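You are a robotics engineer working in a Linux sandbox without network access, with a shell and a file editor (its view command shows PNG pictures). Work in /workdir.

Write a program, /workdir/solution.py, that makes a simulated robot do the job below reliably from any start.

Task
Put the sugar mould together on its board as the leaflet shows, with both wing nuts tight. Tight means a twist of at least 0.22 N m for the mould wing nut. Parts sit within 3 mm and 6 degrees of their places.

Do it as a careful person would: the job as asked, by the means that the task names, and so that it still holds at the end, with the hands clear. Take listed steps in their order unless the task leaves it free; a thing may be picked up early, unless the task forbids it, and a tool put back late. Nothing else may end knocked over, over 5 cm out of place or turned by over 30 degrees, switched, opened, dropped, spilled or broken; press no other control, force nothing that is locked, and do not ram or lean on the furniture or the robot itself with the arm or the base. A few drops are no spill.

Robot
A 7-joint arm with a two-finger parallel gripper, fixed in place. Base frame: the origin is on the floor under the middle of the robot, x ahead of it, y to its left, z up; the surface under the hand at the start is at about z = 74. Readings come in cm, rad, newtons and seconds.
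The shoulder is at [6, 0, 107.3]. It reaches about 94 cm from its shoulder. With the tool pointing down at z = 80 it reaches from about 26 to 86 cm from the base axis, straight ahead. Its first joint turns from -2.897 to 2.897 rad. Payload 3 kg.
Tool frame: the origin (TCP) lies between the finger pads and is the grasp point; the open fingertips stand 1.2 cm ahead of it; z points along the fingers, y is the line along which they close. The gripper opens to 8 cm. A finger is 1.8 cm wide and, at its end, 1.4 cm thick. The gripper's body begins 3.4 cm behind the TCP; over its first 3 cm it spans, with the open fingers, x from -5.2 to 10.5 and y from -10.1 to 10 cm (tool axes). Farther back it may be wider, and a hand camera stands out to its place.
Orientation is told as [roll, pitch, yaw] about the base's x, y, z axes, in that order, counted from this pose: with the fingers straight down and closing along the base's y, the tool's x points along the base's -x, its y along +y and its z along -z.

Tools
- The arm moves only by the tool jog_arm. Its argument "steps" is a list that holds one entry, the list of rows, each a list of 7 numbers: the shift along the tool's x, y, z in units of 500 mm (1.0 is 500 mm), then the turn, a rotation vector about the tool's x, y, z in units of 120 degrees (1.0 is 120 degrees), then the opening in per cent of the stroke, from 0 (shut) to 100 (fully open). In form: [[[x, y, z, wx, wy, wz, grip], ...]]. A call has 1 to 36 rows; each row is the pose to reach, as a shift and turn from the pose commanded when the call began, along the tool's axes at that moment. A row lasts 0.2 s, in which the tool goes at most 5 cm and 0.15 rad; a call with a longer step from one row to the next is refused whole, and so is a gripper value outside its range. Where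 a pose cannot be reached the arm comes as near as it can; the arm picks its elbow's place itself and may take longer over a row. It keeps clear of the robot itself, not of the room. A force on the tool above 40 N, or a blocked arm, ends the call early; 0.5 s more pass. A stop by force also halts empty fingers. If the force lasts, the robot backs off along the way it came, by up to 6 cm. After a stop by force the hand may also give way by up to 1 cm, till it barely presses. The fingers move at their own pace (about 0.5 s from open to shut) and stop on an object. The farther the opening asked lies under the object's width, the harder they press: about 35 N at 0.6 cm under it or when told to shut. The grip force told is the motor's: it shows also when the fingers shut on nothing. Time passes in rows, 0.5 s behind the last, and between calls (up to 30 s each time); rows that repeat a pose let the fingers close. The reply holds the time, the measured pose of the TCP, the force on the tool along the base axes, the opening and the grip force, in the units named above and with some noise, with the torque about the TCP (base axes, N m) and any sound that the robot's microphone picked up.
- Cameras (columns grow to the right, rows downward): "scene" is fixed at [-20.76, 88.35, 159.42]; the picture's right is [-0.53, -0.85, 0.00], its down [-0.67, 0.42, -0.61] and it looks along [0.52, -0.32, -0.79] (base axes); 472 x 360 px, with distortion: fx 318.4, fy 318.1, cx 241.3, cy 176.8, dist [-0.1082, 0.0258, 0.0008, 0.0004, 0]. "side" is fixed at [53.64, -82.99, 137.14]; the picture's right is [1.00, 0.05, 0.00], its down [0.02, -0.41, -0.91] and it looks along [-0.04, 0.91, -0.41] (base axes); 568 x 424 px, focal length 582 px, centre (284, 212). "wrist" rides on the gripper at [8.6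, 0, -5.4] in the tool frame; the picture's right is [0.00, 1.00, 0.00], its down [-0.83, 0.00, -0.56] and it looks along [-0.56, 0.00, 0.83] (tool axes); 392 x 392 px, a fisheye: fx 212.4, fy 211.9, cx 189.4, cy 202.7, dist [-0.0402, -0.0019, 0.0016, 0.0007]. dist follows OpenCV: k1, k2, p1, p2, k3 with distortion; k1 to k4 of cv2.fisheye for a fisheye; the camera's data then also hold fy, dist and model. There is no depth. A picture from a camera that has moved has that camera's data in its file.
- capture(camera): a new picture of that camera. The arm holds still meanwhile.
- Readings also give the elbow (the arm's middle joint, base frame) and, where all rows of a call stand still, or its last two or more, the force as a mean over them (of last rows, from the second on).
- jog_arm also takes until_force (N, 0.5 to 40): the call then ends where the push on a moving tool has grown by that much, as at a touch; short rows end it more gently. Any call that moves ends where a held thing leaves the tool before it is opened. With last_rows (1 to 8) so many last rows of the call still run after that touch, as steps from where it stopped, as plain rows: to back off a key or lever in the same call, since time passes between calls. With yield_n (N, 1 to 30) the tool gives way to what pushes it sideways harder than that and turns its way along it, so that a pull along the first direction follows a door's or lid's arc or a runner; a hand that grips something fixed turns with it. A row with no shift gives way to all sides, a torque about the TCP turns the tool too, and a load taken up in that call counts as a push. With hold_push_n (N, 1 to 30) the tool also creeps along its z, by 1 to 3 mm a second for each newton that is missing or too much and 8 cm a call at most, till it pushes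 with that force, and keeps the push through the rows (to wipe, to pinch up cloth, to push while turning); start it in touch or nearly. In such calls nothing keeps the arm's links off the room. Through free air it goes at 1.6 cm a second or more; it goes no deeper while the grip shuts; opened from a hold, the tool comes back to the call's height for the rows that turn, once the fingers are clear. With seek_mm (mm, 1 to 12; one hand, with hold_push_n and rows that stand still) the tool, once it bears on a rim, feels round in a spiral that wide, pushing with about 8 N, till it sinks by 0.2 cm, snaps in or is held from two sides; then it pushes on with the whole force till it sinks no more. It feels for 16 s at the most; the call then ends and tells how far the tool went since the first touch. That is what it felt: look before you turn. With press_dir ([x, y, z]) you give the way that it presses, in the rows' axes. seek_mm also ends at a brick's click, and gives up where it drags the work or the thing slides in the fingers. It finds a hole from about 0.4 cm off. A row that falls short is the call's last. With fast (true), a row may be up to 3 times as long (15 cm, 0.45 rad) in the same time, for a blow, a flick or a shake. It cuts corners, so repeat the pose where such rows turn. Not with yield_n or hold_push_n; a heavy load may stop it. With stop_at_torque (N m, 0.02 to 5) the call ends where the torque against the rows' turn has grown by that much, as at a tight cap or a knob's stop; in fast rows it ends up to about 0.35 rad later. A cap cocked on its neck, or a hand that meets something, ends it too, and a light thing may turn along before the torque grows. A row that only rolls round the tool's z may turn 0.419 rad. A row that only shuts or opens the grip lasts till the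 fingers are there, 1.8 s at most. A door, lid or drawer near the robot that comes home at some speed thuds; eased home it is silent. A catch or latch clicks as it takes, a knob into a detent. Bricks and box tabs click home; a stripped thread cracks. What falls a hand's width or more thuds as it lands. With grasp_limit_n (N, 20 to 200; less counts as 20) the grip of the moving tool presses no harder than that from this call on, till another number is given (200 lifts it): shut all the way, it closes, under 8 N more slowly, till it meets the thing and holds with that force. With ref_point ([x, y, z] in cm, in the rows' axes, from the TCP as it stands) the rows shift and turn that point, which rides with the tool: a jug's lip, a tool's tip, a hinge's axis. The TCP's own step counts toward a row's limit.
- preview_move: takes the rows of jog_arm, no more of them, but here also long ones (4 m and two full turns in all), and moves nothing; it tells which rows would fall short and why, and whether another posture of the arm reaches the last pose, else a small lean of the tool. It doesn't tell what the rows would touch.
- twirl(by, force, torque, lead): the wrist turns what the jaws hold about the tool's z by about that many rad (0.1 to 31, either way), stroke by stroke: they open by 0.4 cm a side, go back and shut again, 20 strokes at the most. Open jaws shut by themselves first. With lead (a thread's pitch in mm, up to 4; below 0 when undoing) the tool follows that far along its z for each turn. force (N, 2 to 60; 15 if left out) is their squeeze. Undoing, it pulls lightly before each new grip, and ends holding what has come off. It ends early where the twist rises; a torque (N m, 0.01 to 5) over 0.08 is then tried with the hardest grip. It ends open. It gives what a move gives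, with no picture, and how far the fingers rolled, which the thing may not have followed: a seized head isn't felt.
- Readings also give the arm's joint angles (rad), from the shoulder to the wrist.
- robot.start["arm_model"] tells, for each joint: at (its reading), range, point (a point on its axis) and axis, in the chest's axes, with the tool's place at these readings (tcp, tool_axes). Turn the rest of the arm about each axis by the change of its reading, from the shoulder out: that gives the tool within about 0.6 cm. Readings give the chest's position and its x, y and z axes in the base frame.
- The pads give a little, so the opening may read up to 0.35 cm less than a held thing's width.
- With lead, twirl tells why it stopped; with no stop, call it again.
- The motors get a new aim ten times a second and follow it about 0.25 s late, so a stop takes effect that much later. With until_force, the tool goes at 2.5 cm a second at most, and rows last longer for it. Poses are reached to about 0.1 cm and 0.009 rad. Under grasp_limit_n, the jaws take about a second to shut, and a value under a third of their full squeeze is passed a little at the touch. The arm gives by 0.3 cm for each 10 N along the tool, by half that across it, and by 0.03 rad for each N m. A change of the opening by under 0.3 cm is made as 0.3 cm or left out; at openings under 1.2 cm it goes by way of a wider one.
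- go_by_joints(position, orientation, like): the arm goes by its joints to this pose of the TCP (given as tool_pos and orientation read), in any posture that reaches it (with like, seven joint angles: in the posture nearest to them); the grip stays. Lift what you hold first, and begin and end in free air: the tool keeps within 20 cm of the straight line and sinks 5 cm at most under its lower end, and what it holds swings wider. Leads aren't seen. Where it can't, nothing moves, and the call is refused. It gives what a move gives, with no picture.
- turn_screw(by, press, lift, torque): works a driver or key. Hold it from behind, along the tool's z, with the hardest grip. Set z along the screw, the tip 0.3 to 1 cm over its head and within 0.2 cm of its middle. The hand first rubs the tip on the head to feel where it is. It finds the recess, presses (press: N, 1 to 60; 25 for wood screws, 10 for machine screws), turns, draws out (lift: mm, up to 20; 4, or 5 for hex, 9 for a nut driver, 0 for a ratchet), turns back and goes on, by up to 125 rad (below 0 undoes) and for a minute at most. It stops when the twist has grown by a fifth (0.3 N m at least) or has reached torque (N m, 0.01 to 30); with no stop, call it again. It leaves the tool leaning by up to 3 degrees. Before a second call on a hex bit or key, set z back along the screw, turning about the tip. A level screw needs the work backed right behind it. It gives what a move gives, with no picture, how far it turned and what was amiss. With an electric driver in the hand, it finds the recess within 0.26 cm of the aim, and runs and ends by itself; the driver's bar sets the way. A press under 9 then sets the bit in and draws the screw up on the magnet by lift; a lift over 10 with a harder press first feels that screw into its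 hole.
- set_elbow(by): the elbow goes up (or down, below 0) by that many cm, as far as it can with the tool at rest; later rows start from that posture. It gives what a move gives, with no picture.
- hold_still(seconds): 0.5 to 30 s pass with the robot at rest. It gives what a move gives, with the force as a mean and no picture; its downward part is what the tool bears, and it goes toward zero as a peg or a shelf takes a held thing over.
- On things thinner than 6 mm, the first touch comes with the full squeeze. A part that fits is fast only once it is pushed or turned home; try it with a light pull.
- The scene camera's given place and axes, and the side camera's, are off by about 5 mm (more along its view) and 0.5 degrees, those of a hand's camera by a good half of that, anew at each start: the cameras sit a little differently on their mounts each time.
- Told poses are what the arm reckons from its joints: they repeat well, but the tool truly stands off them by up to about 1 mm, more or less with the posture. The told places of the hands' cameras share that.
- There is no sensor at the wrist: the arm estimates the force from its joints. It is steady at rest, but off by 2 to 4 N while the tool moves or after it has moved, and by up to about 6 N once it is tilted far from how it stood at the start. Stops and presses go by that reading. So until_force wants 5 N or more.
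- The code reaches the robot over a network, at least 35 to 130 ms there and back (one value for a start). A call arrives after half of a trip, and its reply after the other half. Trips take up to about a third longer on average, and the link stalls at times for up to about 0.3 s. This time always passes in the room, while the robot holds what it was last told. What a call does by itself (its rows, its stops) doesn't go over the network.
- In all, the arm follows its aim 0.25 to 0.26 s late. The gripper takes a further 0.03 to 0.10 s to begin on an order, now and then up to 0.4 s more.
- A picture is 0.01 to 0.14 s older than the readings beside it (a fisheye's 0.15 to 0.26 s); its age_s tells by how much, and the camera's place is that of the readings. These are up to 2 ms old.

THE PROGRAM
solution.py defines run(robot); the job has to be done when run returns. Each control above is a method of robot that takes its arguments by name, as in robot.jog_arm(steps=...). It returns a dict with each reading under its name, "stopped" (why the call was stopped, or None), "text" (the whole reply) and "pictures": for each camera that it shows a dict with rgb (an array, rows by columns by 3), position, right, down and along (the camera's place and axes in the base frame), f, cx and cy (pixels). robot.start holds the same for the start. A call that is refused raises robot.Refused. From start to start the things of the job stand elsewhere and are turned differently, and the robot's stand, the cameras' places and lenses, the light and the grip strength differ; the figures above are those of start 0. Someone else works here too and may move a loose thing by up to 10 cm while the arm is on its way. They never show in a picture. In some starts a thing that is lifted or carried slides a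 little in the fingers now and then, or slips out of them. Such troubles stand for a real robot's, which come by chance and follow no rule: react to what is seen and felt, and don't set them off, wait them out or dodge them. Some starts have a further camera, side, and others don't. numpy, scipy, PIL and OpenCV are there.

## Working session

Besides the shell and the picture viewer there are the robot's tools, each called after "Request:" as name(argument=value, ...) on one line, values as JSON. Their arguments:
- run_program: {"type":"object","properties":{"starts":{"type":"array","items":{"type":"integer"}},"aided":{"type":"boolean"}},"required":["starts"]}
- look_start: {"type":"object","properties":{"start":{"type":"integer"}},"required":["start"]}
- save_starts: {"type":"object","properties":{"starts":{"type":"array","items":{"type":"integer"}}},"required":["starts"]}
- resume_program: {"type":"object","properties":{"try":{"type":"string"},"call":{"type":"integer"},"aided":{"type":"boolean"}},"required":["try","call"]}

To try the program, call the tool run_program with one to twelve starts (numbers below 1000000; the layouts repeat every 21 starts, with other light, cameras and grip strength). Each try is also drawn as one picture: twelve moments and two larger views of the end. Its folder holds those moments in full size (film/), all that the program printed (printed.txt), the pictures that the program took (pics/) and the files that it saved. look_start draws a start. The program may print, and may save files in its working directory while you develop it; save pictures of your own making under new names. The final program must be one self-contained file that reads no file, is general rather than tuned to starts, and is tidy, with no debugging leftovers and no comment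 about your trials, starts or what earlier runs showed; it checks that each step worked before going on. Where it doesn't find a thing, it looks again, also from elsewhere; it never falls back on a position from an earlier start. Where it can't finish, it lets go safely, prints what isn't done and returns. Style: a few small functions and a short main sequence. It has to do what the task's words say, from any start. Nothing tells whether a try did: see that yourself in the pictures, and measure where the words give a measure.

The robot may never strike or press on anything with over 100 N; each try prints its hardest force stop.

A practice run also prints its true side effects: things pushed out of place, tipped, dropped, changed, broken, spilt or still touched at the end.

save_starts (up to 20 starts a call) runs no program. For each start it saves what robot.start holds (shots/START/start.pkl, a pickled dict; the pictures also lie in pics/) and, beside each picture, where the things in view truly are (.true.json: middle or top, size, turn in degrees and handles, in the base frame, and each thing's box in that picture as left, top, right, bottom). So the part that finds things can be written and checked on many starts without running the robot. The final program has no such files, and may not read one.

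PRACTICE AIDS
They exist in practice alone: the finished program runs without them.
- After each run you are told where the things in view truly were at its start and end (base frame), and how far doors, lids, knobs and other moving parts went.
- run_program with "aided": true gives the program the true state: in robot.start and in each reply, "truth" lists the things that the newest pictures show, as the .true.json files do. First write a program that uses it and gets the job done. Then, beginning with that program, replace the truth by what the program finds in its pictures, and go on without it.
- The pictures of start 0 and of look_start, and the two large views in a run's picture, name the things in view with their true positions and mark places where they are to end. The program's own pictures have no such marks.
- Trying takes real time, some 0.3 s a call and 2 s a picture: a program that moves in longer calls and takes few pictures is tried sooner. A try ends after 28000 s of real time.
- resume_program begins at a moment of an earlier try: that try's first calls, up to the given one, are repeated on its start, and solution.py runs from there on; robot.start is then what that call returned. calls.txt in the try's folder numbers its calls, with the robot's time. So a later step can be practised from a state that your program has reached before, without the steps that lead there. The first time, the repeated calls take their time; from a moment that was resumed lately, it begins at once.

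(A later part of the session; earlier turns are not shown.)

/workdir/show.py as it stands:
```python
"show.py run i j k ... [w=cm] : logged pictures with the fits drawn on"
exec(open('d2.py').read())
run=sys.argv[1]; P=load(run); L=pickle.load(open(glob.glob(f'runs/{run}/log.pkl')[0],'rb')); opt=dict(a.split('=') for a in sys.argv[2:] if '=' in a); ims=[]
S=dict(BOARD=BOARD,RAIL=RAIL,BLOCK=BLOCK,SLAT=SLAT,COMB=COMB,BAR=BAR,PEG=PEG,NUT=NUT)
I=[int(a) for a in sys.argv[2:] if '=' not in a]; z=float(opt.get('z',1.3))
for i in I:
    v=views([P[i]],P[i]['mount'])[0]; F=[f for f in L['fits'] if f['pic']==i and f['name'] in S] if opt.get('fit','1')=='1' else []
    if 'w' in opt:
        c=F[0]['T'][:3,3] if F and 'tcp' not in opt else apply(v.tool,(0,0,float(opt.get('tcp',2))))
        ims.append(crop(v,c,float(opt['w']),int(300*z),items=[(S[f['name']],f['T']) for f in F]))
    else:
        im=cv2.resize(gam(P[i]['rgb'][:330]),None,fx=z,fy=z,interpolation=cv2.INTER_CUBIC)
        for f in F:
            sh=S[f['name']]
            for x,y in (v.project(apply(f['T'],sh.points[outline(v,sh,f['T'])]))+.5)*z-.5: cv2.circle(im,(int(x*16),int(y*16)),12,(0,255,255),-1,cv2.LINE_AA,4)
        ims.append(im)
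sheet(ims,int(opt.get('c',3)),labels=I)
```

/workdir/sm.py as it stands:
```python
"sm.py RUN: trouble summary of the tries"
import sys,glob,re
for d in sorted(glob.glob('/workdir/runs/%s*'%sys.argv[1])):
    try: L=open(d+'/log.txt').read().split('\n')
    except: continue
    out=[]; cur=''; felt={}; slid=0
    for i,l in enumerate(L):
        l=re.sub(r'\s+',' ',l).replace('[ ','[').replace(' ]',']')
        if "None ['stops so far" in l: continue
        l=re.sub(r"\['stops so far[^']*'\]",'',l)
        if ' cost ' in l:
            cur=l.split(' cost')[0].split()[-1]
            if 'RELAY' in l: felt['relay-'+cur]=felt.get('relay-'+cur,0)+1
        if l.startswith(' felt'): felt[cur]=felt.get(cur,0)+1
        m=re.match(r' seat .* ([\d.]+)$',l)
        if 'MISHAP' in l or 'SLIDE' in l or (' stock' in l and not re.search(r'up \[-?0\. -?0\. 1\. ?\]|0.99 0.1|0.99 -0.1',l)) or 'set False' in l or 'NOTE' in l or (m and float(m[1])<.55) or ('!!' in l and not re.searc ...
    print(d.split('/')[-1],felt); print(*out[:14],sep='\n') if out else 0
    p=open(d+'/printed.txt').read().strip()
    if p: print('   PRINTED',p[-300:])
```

Request:
run_program(starts=[84,85,86,87,88,89,90,91,92,93])

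```text
start 84: the program ran to its end; ended at 1460 s after 815 calls; force stops 0; side effects: none; picture: runs/045_start84/film.png
truly, at the start (base frame, cm): side rail middle [20.7, 67.2, 75.6], turned 42.0 degrees; end block middle [69.8, 49.8, 75.4], turned 30.0 degrees; long comb middle [5.1, 80.8, 75.4], turned -140.0 degrees; red clamp bar middle [21.5, 60.5, 75.0], turned -45.0 degrees; side rail middle [18.0, 71.8, 75.6], turned 45.0 degrees; end block middle [71.8, 7.6, 75.4], turned -29.0 degrees; long comb middle [15.4, 76.3, 75.8], turned 43.0 degrees; red clamp bar middle [29.0, 40.5, 75.0], turned 44.0 degrees; cross slat middle [53.5, 26.0, 75.8], turned -45.0 degrees; cross slat middle [56.4, 23.1, 75.8], turned -45.0 degrees; cross slat middle [59.2, 20.3, 75.8], turned -45.0 degrees; cross slat middle [62.0, 17.5, 75.8], turned -45.0 degrees; cross slat middle [64.8, 14.6, 75.8], turned -45.0 degrees; yellow locking peg middle [52.4, 31.5, 74.7], turned -159.0 degrees; yellow locking peg middle [62.5, 43.0, 74.7], turned 118.0 degrees; yellow locking peg middle [81.5, 34.1, 74.7], turned 105.0 degrees
truly, at the end (base frame, cm): side rail middle [47.6, 57.4, 77.6], turned 135.0 degrees; end block middle [51.5, 42.3, 77.8], turned 135.0 degrees; long comb middle [40.3, 50.2, 77.8], turned 135.0 degrees; red clamp bar middle [32.6, 61.3, 79.4], turned -45.0 degrees; side rail middle [36.4, 46.3, 77.6], turned -45.0 degrees; end block middle [32.5, 61.3, 77.8], turned -46.0 degrees; long comb middle [43.7, 53.4, 77.8], turned -45.0 degrees; red clamp bar middle [51.5, 42.4, 79.4], turned -45.0 degrees; cross slat middle [48.0, 45.9, 77.8], turned -45.0 degrees; cross slat middle [36.1, 57.7, 77.8], turned -45.0 degrees;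 cross slat middle [45.0, 48.8, 77.8], turned -45.0 degrees; cross slat middle [42.0, 51.8, 77.8], turned -45.0 degrees; cross slat middle [39.0, 54.8, 77.8], turned -45.0 degrees; yellow locking peg middle [52.1, 53.0, 77.9], turned 74.0 degrees; yellow locking peg middle [43.1, 61.9, 77.9], turned -166.0 degrees; yellow locking peg middle [31.9, 50.8, 77.9], turned -90.0 degrees

start 85: the program ran to its end; ended at 1425 s after 830 calls; force stops 0; side effects: none; picture: runs/045_start85/film.png
truly, at the start (base frame, cm): side rail middle [10.9, 64.5, 75.6], turned 47.0 degrees; end block middle [74.3, 51.3, 75.4], turned -120.0 degrees; long comb middle [0.1, 76.3, 75.8], turned 30.0 degrees; red clamp bar middle [11.5, 45.3, 75.0], turned 39.0 degrees; side rail middle [8.1, 68.8, 75.6], turned 44.0 degrees; end block middle [55.5, 33.9, 75.4], turned -45.0 degrees; long comb middle [2.1, 72.8, 75.8], turned 30.0 degrees; red clamp bar middle [26.5, 28.6, 75.0], turned -143.0 degrees; cross slat middle [42.9, 22.4, 75.8], turned -45.0 degrees; cross slat middle [66.5, 7.3, 75.4], turned 164.0 degrees; cross slat middle [48.6, 16.8, 75.8], turned -45.0 degrees; cross slat middle [51.4, 13.9, 75.8], turned -45.0 degrees; cross slat middle [43.2, 29.2, 75.4], turned -34.0 degrees; yellow locking peg middle [43.7, 6.7, 74.7], turned 48.0 degrees; yellow locking peg middle [63.6, 48.5, 74.7], turned 133.0 degrees; yellow locking peg middle [77.7, 16.2, 74.7], turned -14.0 degrees
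truly, at the end (base frame, cm): side rail middle [37.1, 54.0, 77.6], turned 135.0 degrees; end block middle [40.9, 38.8, 77.8], turned 135.0 degrees; long comb middle [33.2, 50.0, 77.8], turned -45.0 degrees; red clamp bar middle [22.0, 57.9, 79.4], turned -45.0 degrees; side rail middle [25.9, 42.8, 77.6], turned -45.0 degrees; end block middle [22.0, 57.9, 77.8], turned -45.0 degrees; long comb middle [29.8, 46.6, 77.8], turned -45.0 degrees; red clamp bar middle [40.9, 38.9, 79.4], turned 135.0 degrees; cross slat middle [34.4, 45.3, 77.8], turned -45.0 degrees; cross slat middle [25.6, 54.4, 77.8], turned 135.0 degrees; cross slat middle [28.5, 51.3, 77.8], turned -45.0 degrees; cross slat middle [31.5, 48.3, 77.8], turned -45.0 degrees; cross slat middle [37.4, 42.3, 77.8], turned -45.0 degrees; yellow locking peg middle [32.6, 58.4, 77.9], turned -91.0 degrees; yellow locking peg middle [21.4, 47.3, 77.9], turned 90.0 degrees; yellow locking peg middle [41.5, 49.5, 77.9], turned 76.0 degrees

start 86: the program ran to its end; ended at 1827 s after 1032 calls; force stops 0; side effects: none; picture: runs/045_start86/film.png
truly, at the start (base frame, cm): side rail middle [56.9, 33.8, 75.6], turned -3.0 degrees; end block middle [53.8, -8.6, 75.4], turned -91.0 degrees; long comb middle [48.6, 52.1, 75.8], turned 3.0 degrees; red clamp bar middle [35.7, 25.3, 75.0], turned -12.0 degrees; side rail middle [47.2, 41.6, 75.6], turned -6.0 degrees; end block middle [63.5, -16.8, 75.4], turned -89.0 degrees; long comb middle [46.6, 64.1, 75.4], turned -2.0 degrees; red clamp bar middle [37.6, -0.4, 75.0], turned -1.0 degrees; cross slat middle [41.3, -14.8, 75.8], turned -85.0 degrees; cross slat middle [30.7, -8.2, 75.4], turned -176.0 degrees; cross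 slat middle [42.0, -22.8, 75.8], turned -85.0 degrees; cross slat middle [42.3, -26.8, 75.8], turned -85.0 degrees; cross slat middle [82.5, -31.7, 75.4], turned -159.0 degrees; yellow locking peg middle [68.2, -0.7, 74.7], turned -174.0 degrees; yellow locking peg middle [42.0, -42.8, 74.7], turned 80.0 degrees; yellow locking peg middle [33.2, -34.8, 74.7], turned 14.0 degrees
truly, at the end (base frame, cm): side rail middle [59.6, 11.9, 77.6], turned 90.0 degrees; end block middle [51.7, -1.5, 77.8], turned 90.0 degrees; long comb middle [54.1, 11.8, 77.8], turned -90.0 degrees; red clamp bar middle [51.7, 25.4, 79.4], turned -90.0 degrees; side rail middle [43.8, 11.9, 77.6], turned -90.0 degrees; end block middle [51.8, 25.3, 77.8], turned -90.0 degrees; long comb middle [49.4, 11.9, 77.8], turned -90.0 degrees; red clamp bar middle [51.7, -1.6, 79.4], turned 90.0 degrees; cross slat middle [51.7, 11.9, 77.8], turned -90.0 degrees; cross slat middle [51.7, 3.5, 77.8], turned -90.0 degrees; cross slat middle [51.7, 16.1, 77.8], turned -90.0 degrees; cross slat middle [51.7, 20.3, 77.8], turned -90.0 degrees; cross slat middle [51.7, 7.7, 77.8], turned 90.0 degrees; yellow locking peg middle [43.7, 5.6, 77.9], turned -106.0 degrees; yellow locking peg middle [59.6, 5.5, 77.9], turned -134.0 degrees; yellow locking peg middle [59.6, 18.2, 77.9], turned -134.0 degrees

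start 87: the program ran to its end; ended at 2081 s after 1262 calls; force stops 1, the hardest at 40 N; side effects: none; picture: runs/045_start87/film.png
truly, at the start (base frame, cm): side rail middle [22.3, 63.7, 75.6], turned -137.0 degrees; end block middle [62.4, 35.6, 75.4], turned -39.0 degrees; long comb middle [5.0, 76.6, 75.8], turned 63.0 degrees; red clamp bar middle [15.1, 41.8, 75.0], turned 46.0 degrees; side rail middle [16.0, 69.7, 75.6], turned 47.0 degrees; end block middle [77.5, 34.5, 75.4], turned -137.0 degrees; long comb middle [8.6, 74.8, 75.8], turned 63.0 degrees; red clamp bar middle [29.0, 24.4, 75.0], turned 46.0 degrees; cross slat middle [65.5, -3.4, 75.4], turned -129.0 degrees; cross slat middle [49.3, 16.1, 75.8], turned -45.0 degrees; cross slat middle [61.6, 27.4, 75.4], turned -43.0 degrees; cross slat middle [54.9, 10.4, 75.8], turned -45.0 degrees; cross slat middle [68.5, 8.2, 75.4], turned -137.0 degrees; yellow locking peg middle [72.5, 14.0, 74.7], turned 134.0 degrees; yellow locking peg middle [70.3, 28.4, 74.7], turned -155.0 degrees; yellow locking peg middle [50.0, 26.3, 74.7], turned -88.0 degrees
truly, at the end (base frame, cm): side rail middle [29.4, 39.3, 77.6], turned -45.0 degrees; end block middle [62.4, 35.6, 75.4], turned -39.0 degrees; long comb middle [5.0, 76.6, 75.8], turned 63.0 degrees; red clamp bar middle [15.1, 41.8, 75.0], turned 46.0 degrees; side rail middle [40.5, 50.5, 77.6], turned 135.0 degrees; end block middle [77.5, 34.5, 75.4], turned -137.0 degrees; long comb middle [8.6, 74.8, 75.8], turned 63.0 degrees; red clamp bar middle [29.0, 24.4, 75.0], turned 46.0 degrees; cross slat middle [65.5, -3.4, 75.4], turned -129.0 degrees; cross slat middle [49.3, 16.1, 75.8], turned -45.0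 degrees; cross slat middle [61.6, 27.4, 75.4], turned -43.0 degrees; cross slat middle [54.9, 10.4, 75.8], turned -45.0 degrees; cross slat middle [68.5, 8.2, 75.4], turned -137.0 degrees; yellow locking peg middle [36.1, 55.0, 77.9], turned -9.0 degrees; yellow locking peg middle [45.0, 46.1, 77.9], turned -75.0 degrees; yellow locking peg middle [24.9, 43.8, 77.9], turned -80.0 degrees
Not done, because no way was found to take the locking peg. Still to be fitted: 1 x locking peg, 2 x end block, 5 x cross slat, 2 x long comb, 2 x clamp bar, 2 x wing nut.

start 88: the program ran to its end; ended at 1985 s after 1123 calls; force stops 0; side effects: none; picture: runs/045_start88/film.png
truly, at the start (base frame, cm): side rail middle [15.4, 66.8, 75.6], turned 45.0 degrees; end block middle [52.4, 38.3, 75.4], turned -42.0 degrees; long comb middle [3.4, 77.8, 75.8], turned 52.0 degrees; red clamp bar middle [11.6, 43.3, 75.0], turned 41.0 degrees; side rail middle [12.2, 70.4, 75.6], turned 42.0 degrees; end block middle [80.0, 23.2, 75.4], turned -32.0 degrees; long comb middle [-5.6, 81.5, 75.4], turned -153.0 degrees; red clamp bar middle [28.7, 27.3, 75.0], turned 47.0 degrees; cross slat middle [42.8, 20.8, 75.8], turned -50.0 degrees; cross slat middle [59.5, 31.1, 75.4], turned -40.0 degrees; cross slat middle [47.9, 14.6, 75.8], turned -50.0 degrees; cross slat middle [50.4, 11.6, 75.8], turned -50.0 degrees; cross slat middle [62.1, 2.9, 75.4], turned 87.0 degrees; yellow locking peg middle [51.1, 30.0, 74.7], turned -63.0 degrees; yellow locking peg middle [48.4, 57.4, 74.7], turned 137.0 degrees; yellow locking peg middle [40.9, 26.9, 74.7], turned -128.0 degrees
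truly, at the end (base frame, cm): side rail middle [25.9, 42.9, 77.6], turned -45.0 degrees; end block middle [40.9, 39.0, 77.8], turned 135.0 degrees; long comb middle [29.8, 46.8, 77.8], turned -45.0 degrees; red clamp bar middle [22.0, 58.1, 79.4], turned -46.0 degrees; side rail middle [37.1, 54.1, 77.6], turned 135.0 degrees; end block middle [22.0, 58.0, 77.8], turned -45.0 degrees; long comb middle [33.2, 50.1, 77.8], turned -45.0 degrees; red clamp bar middle [41.0, 39.1, 79.4], turned 135.0 degrees; cross slat middle [37.4, 42.5, 77.8], turned -45.0 degrees; cross slat middle [25.5, 54.4, 77.8], turned 135.0 degrees; cross slat middle [34.4, 45.5, 77.8], turned -45.0 degrees; cross slat middle [31.5, 48.5, 77.8], turned 135.0 degrees; cross slat middle [28.5, 51.4, 77.8], turned -45.0 degrees; yellow locking peg middle [32.6, 58.6, 77.9], turned 134.0 degrees; yellow locking peg middle [30.4, 38.4, 77.9], turned -121.0 degrees; yellow locking peg middle [41.6, 49.6, 77.9], turned 75.0 degrees
Not done, because the wing nut is no longer where it was. Still to be fitted: 1 x wing nut.

start 89: the program ran to its end; ended at 1433 s after 837 calls; force stops 0; side effects: none; picture: runs/045_start89/film.png
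truly, at the start (base frame, cm): side rail middle [11.8, 57.2, 75.6], turned 44.0 degrees; end block middle [72.0, 26.9, 75.4], turned 133.0 degrees; long comb middle [2.3, 77.3, 75.4], turned 51.0 degrees; red clamp bar middle [12.2, 38.6, 75.0], turned 36.0 degrees; side rail middle [6.4, 59.4, 75.6], turned 46.0 degrees; end block middle [63.1, 32.4, 75.4], turned -137.0 degrees; long comb middle [9.4, 69.7, 75.8], turned 43.0 degrees; red clamp bar middle [25.8, 20.3, 75.0], turned 49.0 degrees; cross slat middle [73.8, 12.4, 75.4], turned -16.0 degrees; cross slat middle [66.1, 0.3, 75.4], turned -130.0 degrees; cross slat middle [47.4, 9.7, 75.8], turned -53.0 degrees; cross slat middle [49.9, 6.5, 75.8], turned -53.0 degrees; cross slat middle [52.3, 3.3, 75.8], turned -53.0 degrees; yellow locking peg middle [57.3, 41.2, 74.7], turned 156.0 degrees; yellow locking peg middle [70.2, 34.1, 74.7], turned 85.0 degrees; yellow locking peg middle [81.5, 27.7, 74.7], turned -37.0 degrees
truly, at the end (base frame, cm): side rail middle [25.9, 35.8, 77.6], turned -45.0 degrees; end block middle [41.0, 32.0, 77.8], turned 135.0 degrees; long comb middle [29.8, 39.8, 77.8], turned -45.0 degrees; red clamp bar middle [22.1, 50.9, 79.4], turned -45.0 degrees; side rail middle [37.1, 47.0, 77.6], turned 135.0 degrees; end block middle [22.1, 50.9, 77.8], turned -45.0 degrees; long comb middle [33.2, 43.1, 77.8], turned -45.0 degrees; red clamp bar middle [41.0, 31.9, 79.4], turned 135.0 degrees; cross slat middle [28.5, 44.4, 77.8], turned -45.0 degrees; cross slat middle [25.6, 47.4, 77.8], turned -45.0 degrees; cross slat middle [37.4, 35.5, 77.8], turned -45.0 degrees; cross slat middle [34.4, 38.5, 77.8], turned -45.0 degrees; cross slat middle [31.5, 41.4, 77.8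], turned -45.0 degrees; yellow locking peg middle [41.5, 42.5, 77.9], turned -76.0 degrees; yellow locking peg middle [21.5, 40.3, 77.9], turned -83.0 degrees; yellow locking peg middle [32.7, 51.5, 77.9], turned -105.0 degrees

start 90: the program ran to its end; ended at 1649 s after 920 calls; force stops 1, the hardest at 40 N; side effects: none; picture: runs/045_start90/film.png
truly, at the start (base frame, cm): side rail middle [6.6, 60.8, 75.6], turned 45.0 degrees; end block middle [48.4, 34.7, 75.4], turned -29.0 degrees; long comb middle [5.3, 81.8, 75.8], turned 33.0 degrees; red clamp bar middle [7.0, 41.3, 75.0], turned 44.0 degrees; side rail middle [4.7, 64.6, 75.6], turned 45.0 degrees; end block middle [68.4, 43.4, 75.4], turned 47.0 degrees; long comb middle [-10.4, 80.7, 75.4], turned 29.0 degrees; red clamp bar middle [26.4, 24.7, 75.0], turned -147.0 degrees; cross slat middle [39.4, 18.9, 75.8], turned -45.0 degrees; cross slat middle [42.2, 16.1, 75.8], turned -45.0 degrees; cross slat middle [65.7, 32.3, 75.4], turned -125.0 degrees; cross slat middle [43.1, 1.1, 75.4], turned 42.0 degrees; cross slat middle [50.7, 7.6, 75.8], turned -45.0 degrees; yellow locking peg middle [61.1, 29.7, 74.7], turned 65.0 degrees; yellow locking peg middle [73.0, 21.2, 74.7], turned 44.0 degrees; yellow locking peg middle [69.3, 15.1, 74.7], turned -26.0 degrees
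truly, at the end (base frame, cm): side rail middle [22.4, 39.3, 77.6], turned -45.0 degrees; end block middle [37.5, 35.4, 77.8], turned 135.0 degrees; long comb middle [26.3, 43.3, 77.8], turned -45.0 degrees; red clamp bar middle [18.6, 54.4, 79.4], turned 135.0 degrees; side rail middle [33.6, 50.5, 77.6], turned 135.0 degrees; end block middle [18.6, 54.4, 77.8], turned -45.0 degrees; long comb middle [29.8, 46.6, 77.8], turned 135.0 degrees; red clamp bar middle [37.4, 35.4, 79.4], turned -45.0 degrees; cross slat middle [33.9, 39.0, 77.8], turned 135.0 degrees; cross slat middle [28.0, 44.9, 77.8], turned 135.0 degrees; cross slat middle [22.1, 50.8, 77.8], turned 135.0 degrees; cross slat middle [31.0, 42.0, 77.8], turned 135.0 degrees; cross slat middle [25.1, 47.9, 77.8], turned 135.0 degrees; yellow locking peg middle [17.9, 43.8, 77.9], turned -60.0 degrees; yellow locking peg middle [38.0, 46.1, 77.9], turned -90.0 degrees; yellow locking peg middle [29.1, 55.0, 77.9], turned -120.0 degrees

start 91: the program ran to its end; ended at 1552 s after 860 calls; force stops 0; side effects: none; picture: runs/045_start91/film.png
truly, at the start (base frame, cm): side rail middle [52.4, 48.0, 75.6], turned -6.0 degrees; end block middle [70.5, -0.4, 75.4], turned -7.0 degrees; long comb middle [57.4, 66.1, 75.4], turned -177.0 degrees; red clamp bar middle [35.0, 32.9, 75.0], turned -14.0 degrees; side rail middle [55.1, 71.1, 75.6], turned -3.0 degrees; end block middle [69.6, -24.5, 75.4], turned 116.0 degrees; long comb middle [51.4, 55.3, 75.4], turned -178.0 degrees; red clamp bar middle [34.2, 11.3, 75.0], turned -4.0 degrees; cross slat middle [41.0, -3.3, 75.8], turned -92.0 degrees; cross slat middle [40.8, -7.3, 75.8], turned -92.0 degrees; cross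 slat middle [47.4, 1.8, 75.4], turned 84.0 degrees; cross slat middle [47.1, -30.3, 75.4], turned -176.0 degrees; cross slat middle [40.4, -19.3, 75.8], turned -92.0 degrees; yellow locking peg middle [56.8, -25.8, 74.7], turned 59.0 degrees; yellow locking peg middle [63.0, -10.8, 74.7], turned 92.0 degrees; yellow locking peg middle [74.0, -15.6, 74.7], turned 47.0 degrees
truly, at the end (base frame, cm): side rail middle [59.3, 21.9, 77.6], turned 90.0 degrees; end block middle [51.4, 35.4, 77.8], turned -90.0 degrees; long comb middle [53.7, 21.8, 77.8], turned 90.0 degrees; red clamp bar middle [51.5, 35.4, 79.4], turned -90.0 degrees; side rail middle [43.5, 22.0, 77.6], turned -90.0 degrees; end block middle [51.3, 8.5, 77.8], turned 90.0 degrees; long comb middle [49.0, 22.0, 77.8], turned 90.0 degrees; red clamp bar middle [51.3, 8.6, 79.4], turned -90.0 degrees; cross slat middle [51.4, 17.7, 77.8], turned -90.0 degrees; cross slat middle [51.4, 21.9, 77.8], turned -90.0 degrees; cross slat middle [51.3, 13.5, 77.8], turned 90.0 degrees; cross slat middle [51.4, 30.3, 77.8], turned -90.0 degrees; cross slat middle [51.4, 26.1, 77.8], turned 90.0 degrees; yellow locking peg middle [59.3, 15.6, 77.9], turned -151.0 degrees; yellow locking peg middle [59.4, 28.2, 77.9], turned -121.0 degrees; yellow locking peg middle [43.6, 28.3, 77.9], turned -70.0 degrees

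start 92: the program ran to its end; ended at 1466 s after 833 calls; force stops 1, the hardest at 40 N; side effects: none; picture: runs/045_start92/film.png
truly, at the start (base frame, cm): side rail middle [7.9, 61.6, 75.6], turned 44.0 degrees; end block middle [49.7, 30.9, 75.4], turned 87.0 degrees; long comb middle [-2.8, 70.2, 75.8], turned 48.0 degrees; red clamp bar middle [7.0, 40.8, 75.0], turned 48.0 degrees; side rail middle [4.4, 64.6, 75.6], turned 45.0 degrees; end block middle [68.7, 30.0, 75.4], turned 154.0 degrees; long comb middle [0.0, 81.9, 75.4], turned 52.0 degrees; red clamp bar middle [24.9, 24.4, 75.0], turned 39.0 degrees; cross slat middle [39.4, 18.9, 75.8], turned -45.0 degrees; cross slat middle [42.2, 16.1, 75.8], turned -45.0 degrees; cross slat middle [39.3, 4.1, 75.4], turned 45.0 degrees; cross slat middle [62.2, 0.2, 75.4], turned -22.0 degrees; cross slat middle [50.7, 7.6, 75.8], turned -45.0 degrees; yellow locking peg middle [58.8, 8.2, 74.7], turned -140.0 degrees; yellow locking peg middle [50.8, 48.6, 74.7], turned 109.0 degrees; yellow locking peg middle [70.5, 17.5, 74.7], turned 90.0 degrees
truly, at the end (base frame, cm): side rail middle [33.8, 50.5, 77.6], turned 135.0 degrees; end block middle [37.6, 35.5, 77.8], turned 135.0 degrees; long comb middle [26.6, 43.3, 77.8], turned 134.0 degrees; red clamp bar middle [18.9, 54.5, 79.4], turned 135.0 degrees; side rail middle [22.6, 39.4, 77.6], turned -45.0 degrees; end block middle [18.8, 54.5, 77.8], turned -45.0 degrees; long comb middle [30.0, 46.7, 77.8], turned -45.0 degrees; red clamp bar middle [37.6, 35.4, 79.4], turned -46.0 degrees; cross slat middle [31.2, 42.0, 77.8], turned 134.0 degrees; cross slat middle [28.3, 44.9, 77.8], turned 135.0 degrees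; cross slat middle [34.1, 39.0, 77.8], turned 135.0 degrees; cross slat middle [22.3, 51.0, 77.8], turned 135.0 degrees; cross slat middle [25.3, 47.9, 77.8], turned 135.0 degrees; yellow locking peg middle [18.2, 43.9, 77.9], turned -105.0 degrees; yellow locking peg middle [27.0, 34.9, 77.9], turned -45.0 degrees; yellow locking peg middle [38.2, 46.0, 77.9], turned -90.0 degrees

start 93: the program ran to its end; ended at 1578 s after 889 calls; force stops 0; side effects: none; picture: runs/045_start93/film.png
truly, at the start (base frame, cm): side rail middle [16.1, 54.7, 75.6], turned 41.0 degrees; end block middle [56.4, 27.3, 75.4], turned -58.0 degrees; long comb middle [4.0, 63.4, 75.8], turned 44.0 degrees; red clamp bar middle [15.7, 32.9, 75.0], turned 40.0 degrees; side rail middle [12.2, 58.7, 75.6], turned 43.0 degrees; end block middle [71.0, 28.6, 75.4], turned 135.0 degrees; long comb middle [5.3, 75.7, 75.4], turned 30.0 degrees; red clamp bar middle [32.6, 19.0, 75.0], turned 45.0 degrees; cross slat middle [47.9, -4.6, 75.4], turned -131.0 degrees; cross slat middle [81.8, 8.9, 75.4], turned -144.0 degrees; cross slat middle [51.9, 8.1, 75.8], turned -46.0 degrees; cross slat middle [54.7, 5.2, 75.8], turned -46.0 degrees; cross slat middle [58.1, -7.6, 75.4], turned -129.0 degrees; yellow locking peg middle [71.9, 1.2, 74.7], turned 22.0 degrees; yellow locking peg middle [70.4, 40.7, 74.7], turned -52.0 degrees; yellow locking peg middle [65.3, -2.6, 74.7], turned -108.0 degrees
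truly, at the end (base frame, cm): side rail middle [29.5, 32.3, 77.6], turned -45.0 degrees; end block middle [44.5, 28.4, 77.8], turned 135.0 degrees; long comb middle [36.7, 39.6, 77.8], turned 135.0 degrees; red clamp bar middle [25.6, 47.4, 79.4], turned -45.0 degrees; side rail middle [40.7, 43.4, 77.6], turned 135.0 degrees; end block middle [25.6, 47.4, 77.8], turned -45.0 degrees; long comb middle [33.4, 36.2, 77.8], turned -45.0 degrees; red clamp bar middle [44.5, 28.5, 79.4], turned 135.0 degrees; cross slat middle [35.1, 37.9, 77.8], turned 135.0 degrees; cross slat middle [32.1, 40.9, 77.8], turned -45.0 degrees; cross slat middle [41.0, 31.9, 77.8], turned -45.0 degrees; cross slat middle [38.0, 34.9, 77.8], turned 135.0 degrees; cross slat middle [29.2, 43.8, 77.8], turned 135.0 degrees; yellow locking peg middle [36.2, 47.9, 77.9], turned -121.0 degrees; yellow locking peg middle [33.9, 27.8, 77.9], turned -59.0 degrees; yellow locking peg middle [45.2, 38.9, 77.9], turned -94.0 degrees
```

```bash
cd /workdir; python sm.py 045 | cut -c1-190 | head -90
```

```text
045_start84 {'relay-peg': 2, 'comb': 1, 'relay-nut': 1}
045_start85 {'peg': 1, 'relay-peg': 1, 'block': 1, 'slat': 1, 'comb': 1}
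045_start86 {'relay-peg': 1, 'peg': 1, 'slat': 1, 'comb': 1, 'nut': 1, 'relay-nut': 1}
   27 rail:  seat [-0.01 0.03 0.02 -0.54 -0.6 -2.63] 0.34
   28 rail: MISHAP the side rail does not sit in its place 172.1 [43.67 11.82 84.33] 2.99 call 111
   51 rail:  stock side rail [6.6 -7.84 3.83] up [0.02 0.02 1.]
   325 bar: MISHAP the clamp bar did not come up 1051.0 [37.47 -5.42 81.92] 0.0 call 648
045_start87 {'rail': 1, 'relay-peg': 4, 'peg': 4}
   8 rail:  !! t=126.8 stopped in row 6: the force on the tool passed its limit at 40 N (the [] [1.3, -0.8, -3.2] 2.29
   9 rail: MISHAP the arm was stopped on its way 126.8 [40.56 50.41 80.56] 2.29 call 85
   41 rail:  stock side rail [0.2 7.89 3.76] up [-0.01 0.01 1.]
   101 peg:  seat [-0.03 -0.03 0.01 0.35 -0.06 -0.] 0.41
   102 peg: MISHAP the locking peg does not sit in its place 387.4 [45.04 45.95 85.45] 0.0 call 253
   106 peg:  stock locking peg [6.36 8. 8.41] up [-0.02 0.05 -1.]
   160 peg: MISHAP the arm was stopped on its way 598.6 [72.95 42.64 86.84] 0.0 call 374
   206 peg:  seat [0.01 -0. -0. 0.03 0.02 0.] 0.36
   207 peg: MISHAP the locking peg does not sit in its place 819.9 [24.97 43.72 86.01] 0.0 call 484
   210 peg: MISHAP no way was found to take the locking peg 873.5 [5.17 70.27 97.69] 8.0 call 539
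   215 peg: MISHAP no way was found to take the locking peg 960.9 [-2.91 71.49 97.63] 8.0 call 594
   218 peg: locking peg cost 1.2 t 1044.5 SLIDE w 0 0 [-0.49 2.2 1.16] [-0.3 -0.95 -0.1] call 649
   224 peg: locking peg cost 1.2 t 1141.0 SLIDE w 0 0 [-0.49 2.2 1.26] [-0.29 -0.95 -0.11] call 709
   231 peg: locking peg cost 0.0 t 1241.2 SLIDE w 0 0 [-0.01 2. 1.24] [0. -0.99 -0.11] call 769
   PRINTED Not done, because no way was found to take the locking peg. Still to be fitted: 1 x locking peg, 2 x end block, 5 x cross slat, 2 x long comb, 2 x clamp bar, 2 x wing nut.
045_start88 {'rail': 1, 'relay-peg': 2, 'nut': 1}
   335 nut: MISHAP the wing nut is no longer where it was 1210.8 [72.33 39.65 81.22] 5.67 call 678
   336 nut:  stock wing nut [27.95 17.4 0.79] up [-0.03 1. -0.08]
   341 nut: MISHAP the wing nut is no longer where it was 1318.6 [63.91 41.14 81.25] 5.55 call 741
   342 nut:  stock wing nut [27.97 17.38 0.79] up [0. 1. -0.06]
   347 nut: MISHAP the wing nut is no longer where it was 1431.4 [64.01 40.99 81.33] 5.55 call 804
   348 nut:  stock wing nut [27.99 17.4 0.79] up [0.01 1. -0.06]
   353 nut: MISHAP the wing nut is no longer where it was 1537.9 [64.09 41.02 81.31] 5.55 call 867
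   354 nut:  stock wing nut [27.96 17.43 0.79] up [0.02 1. -0.07]
   359 nut: MISHAP the wing nut is no longer where it was 1646.1 [64.13 40.9 81.47] 5.55 call 930
   360 nut:  stock wing nut [28. 17.4 0.79] up [-0.01 1. -0.08]
   365 nut: MISHAP the wing nut is no longer where it was 1758.3 [63.88 41.06 81.24] 5.55 call 993
   366 nut:  stock wing nut [28. 17.38 0.79] up [0.02 1. -0.06]
   371 nut: MISHAP the wing nut is no longer where it was 1870.5 [64.12 40.87 81.37] 5.55 call 1056
   372 nut:  stock wing nut [28. 17.37 0.79] up [-0. 1. -0.05]
   PRINTED Not done, because the wing nut is no longer where it was. Still to be fitted: 1 x wing nut.
045_start89 {'relay-peg': 1, 'nut': 1}
   44 peg: MISHAP the fingers met something beside the locking peg 221.6 [58.2 42.9 78.34] 3.3 call 141
   90 peg:  NOTE refused it found no way there; nothing moved [30.32 31.87 94.91] [1.15 0.46 -0. 1.94 -0.43 1.94 -0.31]
045_start90 {'rail': 2, 'peg': 5, 'slat': 1}
   9 rail:  !! t=122.5 stopped in row 1: the force on the tool passed its limit at 40 N (the [] [-1.8, -1.4, 3.6] 2.3
   100 peg: MISHAP the locking peg would not go in 370.9 [38.73 45.67 84.39] 1.69 call 186
045_start91 {'slat': 1, 'comb': 1, 'nut': 2, 'relay-nut': 1}
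   362 nut: MISHAP the wing nut is no longer where it was 1188.7 [57.19 37.09 86.89] 5.58 call 669
   363 nut:  stock wing nut [-13.5 4.53 7.21] up [-0.39 0.92 0.]
045_start92 {'relay-peg': 1, 'slat': 2, 'nut': 1, 'relay-nut': 1}
   89 peg:  !! t=400.1 stopped in row 1: the force on the tool passed its limit at 40 N (the [] [1.6, -2.9, 2.1] 3.54
045_start93 {'peg': 2, 'relay-peg': 3, 'slat': 1, 'nut': 1, 'relay-nut': 1}
   147 peg:  seat [-0. -0.05 -0.01 0.55 -0.19 -0.] 0.54
```

```bash
cd /workdir; sed -n '1,42p;90,112p' runs/045_start87/log.txt | cut -c1-170
```

```text
    #0 find_board BOARD 0.80 [-0.09 -0.21 -0.17] [  2   0 -13]
    #17 pin_down RAIL 0.43 [-0.02  0.32 -0.02] [ 0  0 -1]
    #17 pin_down RAIL 0.50 [-0.   -0.33 -0.01] [0 0 1]
side rail cost 0.3 t 84.9 direct w 2.2 3.7 [0.  0.  2.9] [ 0.  0. -1.] call 73
    #18 approach RAIL 0.90 [ 0.06  0.04 -0.02] [ 0  1 -1]
    reached [-0.04 -0.    0.02] [1.1, -0.6, -0.6]
    #19 take RAIL 0.85 [ 0.01  0.03 -0.  ] [-2 -1  2]
    !! t=126.8 stopped in row 6: the force on the tool passed its limit at 40 N (the  [] [1.3, -0.8, -3.2] 2.29
MISHAP the arm was stopped on its way 126.8 [40.56 50.41 80.56] 2.29 call 85
    #34 pin_down RAIL 0.22 [-0.05 -0.12  0.  ] [ 0  0 -6]
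    #34 pin_down RAIL 0.22 [ 0.05 -0.03 -0.  ] [  0   0 -10]
    #34 pin_down RAIL 0.21 [-0.1  -0.14  0.  ] [ 0  0 -5]
    #34 pin_down RAIL 0.21 [ 0.15 -0.1  -0.01] [  0   0 -18]
    #34 pin_down RAIL 0.22 [-0.05 -0.12  0.  ] [ 0  0 -6]
    #34 pin_down RAIL 0.22 [ 0.05 -0.03 -0.  ] [  0   0 -10]
    #34 pin_down RAIL 0.29 [ 0.3  -0.18 -0.06] [ -9 -49  21]
    #34 pin_down RAIL 0.40 [0.23 0.13 0.07] [6 6 2]
    #34 pin_down RAIL 0.23 [ 0.06 -0.3  -0.01] [  8 -53  36]
    #34 pin_down RAIL 0.28 [-0.06  0.26 -0.24] [ 9 63 38]
    #30 pin_down RAIL 0.33 [-0.03 -0.22 -0.08] [1 3 2]
    #30 pin_down RAIL 0.16 [0.1  0.02 0.08] [ -1 -28 -32]
    #30 pin_down RAIL 0.33 [-0.1  -0.22 -0.08] [  2 -13  -6]
    #30 pin_down RAIL 0.17 [ 0.11 -0.05  0.07] [  0 -61 -44]
    #34 pin_down RAIL 0.29 [0.23 0.01 0.21] [0 8 0]
    #34 pin_down RAIL 0.25 [-0.26  0.01 -0.19] [0 5 0]
    #34 pin_down RAIL 0.33 [ 0.23  0.11 -0.56] [-4 -3 -1]
    #34 pin_down RAIL 0.29 [-0.18  0.11  0.42] [  4 -22   3]
    #34 pin_down RAIL 0.28 [ 0.13 -0.13  0.01] [-3 46  4]
    #34 pin_down RAIL 0.30 [-0.2  -0.05  0.08] [ 3 20 13]
    #34 pin_down RAIL 0.42 [-0.08  0.17  0.07] [ -6 -12   5]
    #34 pin_down RAIL 0.29 [-0.11 -0.16  0.09] [  9 -57 -23]
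    #34 pin_down RAIL 0.36 [-0.09  0.27  0.4 ] [-15  76 -33]
    #34 pin_down RAIL 0.24 [ 0.07 -0.32  0.03] [ -5 -52 -35]
    #30 pin_down RAIL 0.17 [-0.06  0.01 -0.06] [  1 -27  31]
    #30 pin_down RAIL 0.33 [-0.01 -0.22  0.09] [ 0  6 -2]
    #30 pin_down RAIL 0.18 [ 0.06 -0.07 -0.08] [  1 -57  42]
    #30 pin_down RAIL 0.35 [ 0.12 -0.23  0.07] [ 0 -7  5]
    #34 pin_down RAIL 0.37 [-0.06 -0.32 -0.06] [ 2 -3 -3]
    #34 pin_down RAIL 0.41 [-0.01 -0.32  0.07] [-3  3 -8]
    stock side rail [-22.31   4.27   1.66] up [ 0. -0.  1.]
    stock side rail [0.2  7.89 3.76] up [-0.01  0.01  1.  ]
    #35 locate_mould BOARD 0.98 [-0.06 -0.02  0.01] [0 0 0]
    #51 check_hold PEG 0.62 [ 0.02 -0.01 -0.  ] [0 0 0]
    #51 locate_mould MOULD 0.61 [-0.05 -0.    0.02] [ 0  0 -1]
    #52 check_hold PEG 0.67 [ 0.   -0.03 -0.  ] [16  2  0]
    #52 check_hold PEG 0.68 [-0.01 -0.01 -0.  ] [0 0 0]
    #52 locate_mould MOULD 0.58 [-0.01 -0.01  0.02] [ 1  0 -2]
    #53 check_hold PEG 0.68 [ 0.   -0.04  0.  ] [10 -1  0]
    #53 check_hold PEG 0.69 [ 0.   -0.01 -0.  ] [0 0 0]
    #53 locate_mould MOULD 0.61 [-0.02 -0.01  0.03] [ 1  0 -1]
    down -0.11 [ 0.03 -0.06 -0.11  5.98 -1.97  0.82]
    #54 locate_mould MOULD 0.62 [ 0.03  0.05 -0.  ] [0 1 0]
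    #54 inspect PEG 0.41 [-0.03 -0.03  0.01] [0 0 0]
    seat [-0.03 -0.03  0.01  0.35 -0.06 -0.  ] 0.41
MISHAP the locking peg does not sit in its place 387.4 [45.04 45.95 85.45] 0.0 call 253
    #64 pin_down SLAT 0.65 [ 0.39 -0.22 -0.01] [  0   0 -15]
    stock locking peg [23.8  -2.56  0.72] up [-0.    0.99  0.11]
    stock locking peg [26.84 28.26  0.72] up [0.   0.99 0.11]
    stock locking peg [6.36 8.   8.41] up [-0.02  0.05 -1.  ]
locking peg cost 1.0 t 442.2 RELAY w 0.9 2.3 [-0.    0.75 -1.29] [ 0. -1. -0.] call 308
    #69 approach PEG 0.90 [ 0.05 -0.04 -0.07] [ 9 10  1]
    reached [ 0.05 -0.02 -0.01] [2.7, 0.0, 1.0]
    #70 take PEG 0.88 [0.01 0.05 0.14] [-4 -4  0]
    #71 check_hold PEG 0.85 [-0.   -0.01  0.01] [-4  1  0]
    #71 check_hold PEG 0.82 [-0.01 -0.01 -0.  ] [-1  0  0]
```

```bash
cd /workdir; sed -n '1,16p' runs/045_start90/log.txt | cut -c1-170; sed -n '328,345p' runs/045_start88/log.txt | cut -c1-170;  sed -n '80,92p' runs/045_start92/log.txt | cut -c1-170; sed -n '18,28p' runs/045_start86/log.txt | cut -c1-170
```

```text
    #0 find_board BOARD 0.80 [ 0.09 -0.34 -0.16] [  0  -1 -16]
    #17 pin_down RAIL 0.08 [ 0.09  0.09 -0.  ] [  0   0 -11]
    #17 pin_down RAIL 0.07 [-0.09 -0.09 -0.  ] [  0   0 -18]
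    #17 pin_down RAIL 0.10 [0.02 0.02 0.  ] [ 0  0 -6]
    #17 pin_down RAIL 0.06 [0.01 0.04 0.  ] [ 0  0 -9]
side rail cost 5.1 t 82.5 direct w 2.2 4.7 [0.  0.  2.9] [ 0.  0. -1.] call 73
    #18 approach RAIL 0.86 [ 0.08  0.03 -0.11] [ 2  1 -1]
    reached [0.03 0.01 0.07] [-1.0, 0.1, -1.7]
    !! t=122.5 stopped in row 1: the force on the tool passed its limit at 40 N (the  [] [-1.8, -1.4, 3.6] 2.3
    #19 take RAIL 0.41 [ 0.03  0.08 -0.01] [-6  0 -2]
    #20 check_hold RAIL 0.49 [-0.28 -0.01 -0.09] [ 0 24  2]
    #20 check_hold RAIL 0.41 [-0.01  0.01 -0.  ] [0 0 2]
    #20 locate_mould BOARD 0.94 [ 0.01 -0.02  0.04] [ 0  0 -1]
    #21 check_hold RAIL 0.48 [-0.25 -0.01 -0.09] [ 1 19  0]
    #21 check_hold RAIL 0.43 [-0.03  0.   -0.  ] [0 0 0]
    #21 locate_mould BOARD 0.94 [-0.01 -0.04  0.04] [ 0  0 -1]
    #129 locate_mould MOULD 0.63 [-0.01  0.02  0.02] [1 1 0]
    #129 inspect NUT 0.61 [ 0.    0.   -0.02] [ 0  0 23]
    nut -0.02 0.61
wing nut cost 1.1 t 1200.2 direct w 4.1 5.6 [0.01 0.82 1.6 ] [ 0.07 -0.96 -0.29] call 674
    #130 approach NUT 0.05 [-0.   -0.   -0.01] [-1  6  0]
    #130 approach NUT 0.01 [ 0.01  0.   -0.01] [-1  1  1]
    #130 approach NUT 0.01 [ 0. -0.  0.] [0 1 0]
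MISHAP the wing nut is no longer where it was 1210.8 [72.33 39.65 81.22] 5.67 call 678
    stock wing nut [27.95 17.4   0.79] up [-0.03  1.   -0.08]
wing nut cost 1.1 t 1276.7 direct w 4.1 5.6 [-0.03  0.91  1.55] [-0.07 -0.96 -0.29] call 734
    #145 approach NUT 0.43 [-0.06  0.03  0.02] [31 26 18]
    #145 approach NUT 0.30 [-0.31 -0.09  0.02] [-34 139 -11]
    #145 approach NUT 0.33 [-0.04  0.02 -0.13] [ 23  31 -18]
MISHAP the wing nut is no longer where it was 1318.6 [63.91 41.14 81.25] 5.55 call 741
    stock wing nut [27.97 17.38  0.79] up [ 0.    1.   -0.06]
wing nut cost 1.1 t 1388.7 direct w 4.1 5.6 [-0.02  0.92  1.57] [-0.07 -0.96 -0.29] call 797
    #160 approach NUT 0.34 [-0.1   0.02  0.02] [24 35  9]
    #160 approach NUT 0.29 [-0.35 -0.09  0.03] [-31 146  -9]
    #44 locate_mould MOULD 0.76 [ 0.05  0.02 -0.01] [ 0 -1  0]
    #44 inspect PEG 0.74 [ 0.01 -0.07  0.01] [1 0 0]
    seat [ 0.01 -0.07  0.01  1.13  0.   -0.  ] 0.74
locking peg cost 0.3 t 355.0 RELAY w 1.8 3.2 [0.   0.41 0.91] [-0. -1. -0.] call 236
    #45 approach PEG 0.78 [ 0.1  0.  -0.1] [0 2 0]
    reached [0.05 0.05 0.01] [2.6, -0.8, 1.2]
    #46 take PEG 0.84 [ 0.05 -0.04  0.14] [14  4  0]
    #47 check_hold PEG 0.90 [ 0.02 -0.04  0.05] [-10   2   0]
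    #47 check_hold PEG 0.89 [0.01 0.   0.  ] [-1  0  0]
    !! t=400.1 stopped in row 1: the force on the tool passed its limit at 40 N (the  [] [1.6, -2.9, 2.1] 3.54
locking peg cost 0.8 t 402.5 direct w 1.8 3.3 [0.   0.61 0.72] [-0.   -0.9  -0.43] call 254
    #48 approach PEG 0.76 [-0.41  0.04 -0.3 ] [ -3 -62  -7]
    reached [0.03 0.07 0.01] [0.7, -1.0, 1.1]
    #24 check_hold RAIL 0.50 [ 0.12 -0.   -0.06] [ 0 -7  0]
    #24 check_hold RAIL 0.48 [-0. -0. -0.] [0 0 0]
    #24 locate_mould MOULD 0.87 [ 0.03 -0.04  0.04] [0 0 0]
    #25 check_hold RAIL 0.49 [ 0.04 -0.   -0.04] [ 0 -7  1]
    #25 check_hold RAIL 0.48 [-0. -0. -0.] [0 0 0]
    #25 locate_mould MOULD 0.86 [0.08 0.   0.03] [ 0  0 -1]
    down 0.11 [-0.05  0.04  0.11 -1.9  -9.28 -1.79]
    #26 locate_mould MOULD 0.88 [ 0.08 -0.    0.03] [ 0  0 -1]
    #26 inspect RAIL 0.34 [-0.01  0.03  0.02] [-1 -1 -3]
    seat [-0.01  0.03  0.02 -0.54 -0.6  -2.63] 0.34
MISHAP the side rail does not sit in its place 172.1 [43.67 11.82 84.33] 2.99 call 111
```

```bash
cd /workdir; sed -n '80,92p' runs/045_start87/calls.txt | cut -c1-260; python show.py 045_start87 19 20 54 c=3; cp v/a.jpg v/b.jpg; python show.py 045_start88 130 145 160 c=3; cp v/a.jpg v/c.jpg;  python show.py 045_start86 25 26 c=2 z=1.6
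```

```text
80 117.0 s capture
81 119.0 s jog_arm
82 120.8 s jog_arm
83 123.0 s go_by_joints
84 125.0 s go_by_joints
85 126.8 s jog_arm
86 126.9 s capture
87 128.7 s jog_arm
88 130.9 s go_by_joints
89 132.9 s go_by_joints
90 134.8 s jog_arm
91 134.9 s capture
92 138.5 s jog_arm
```

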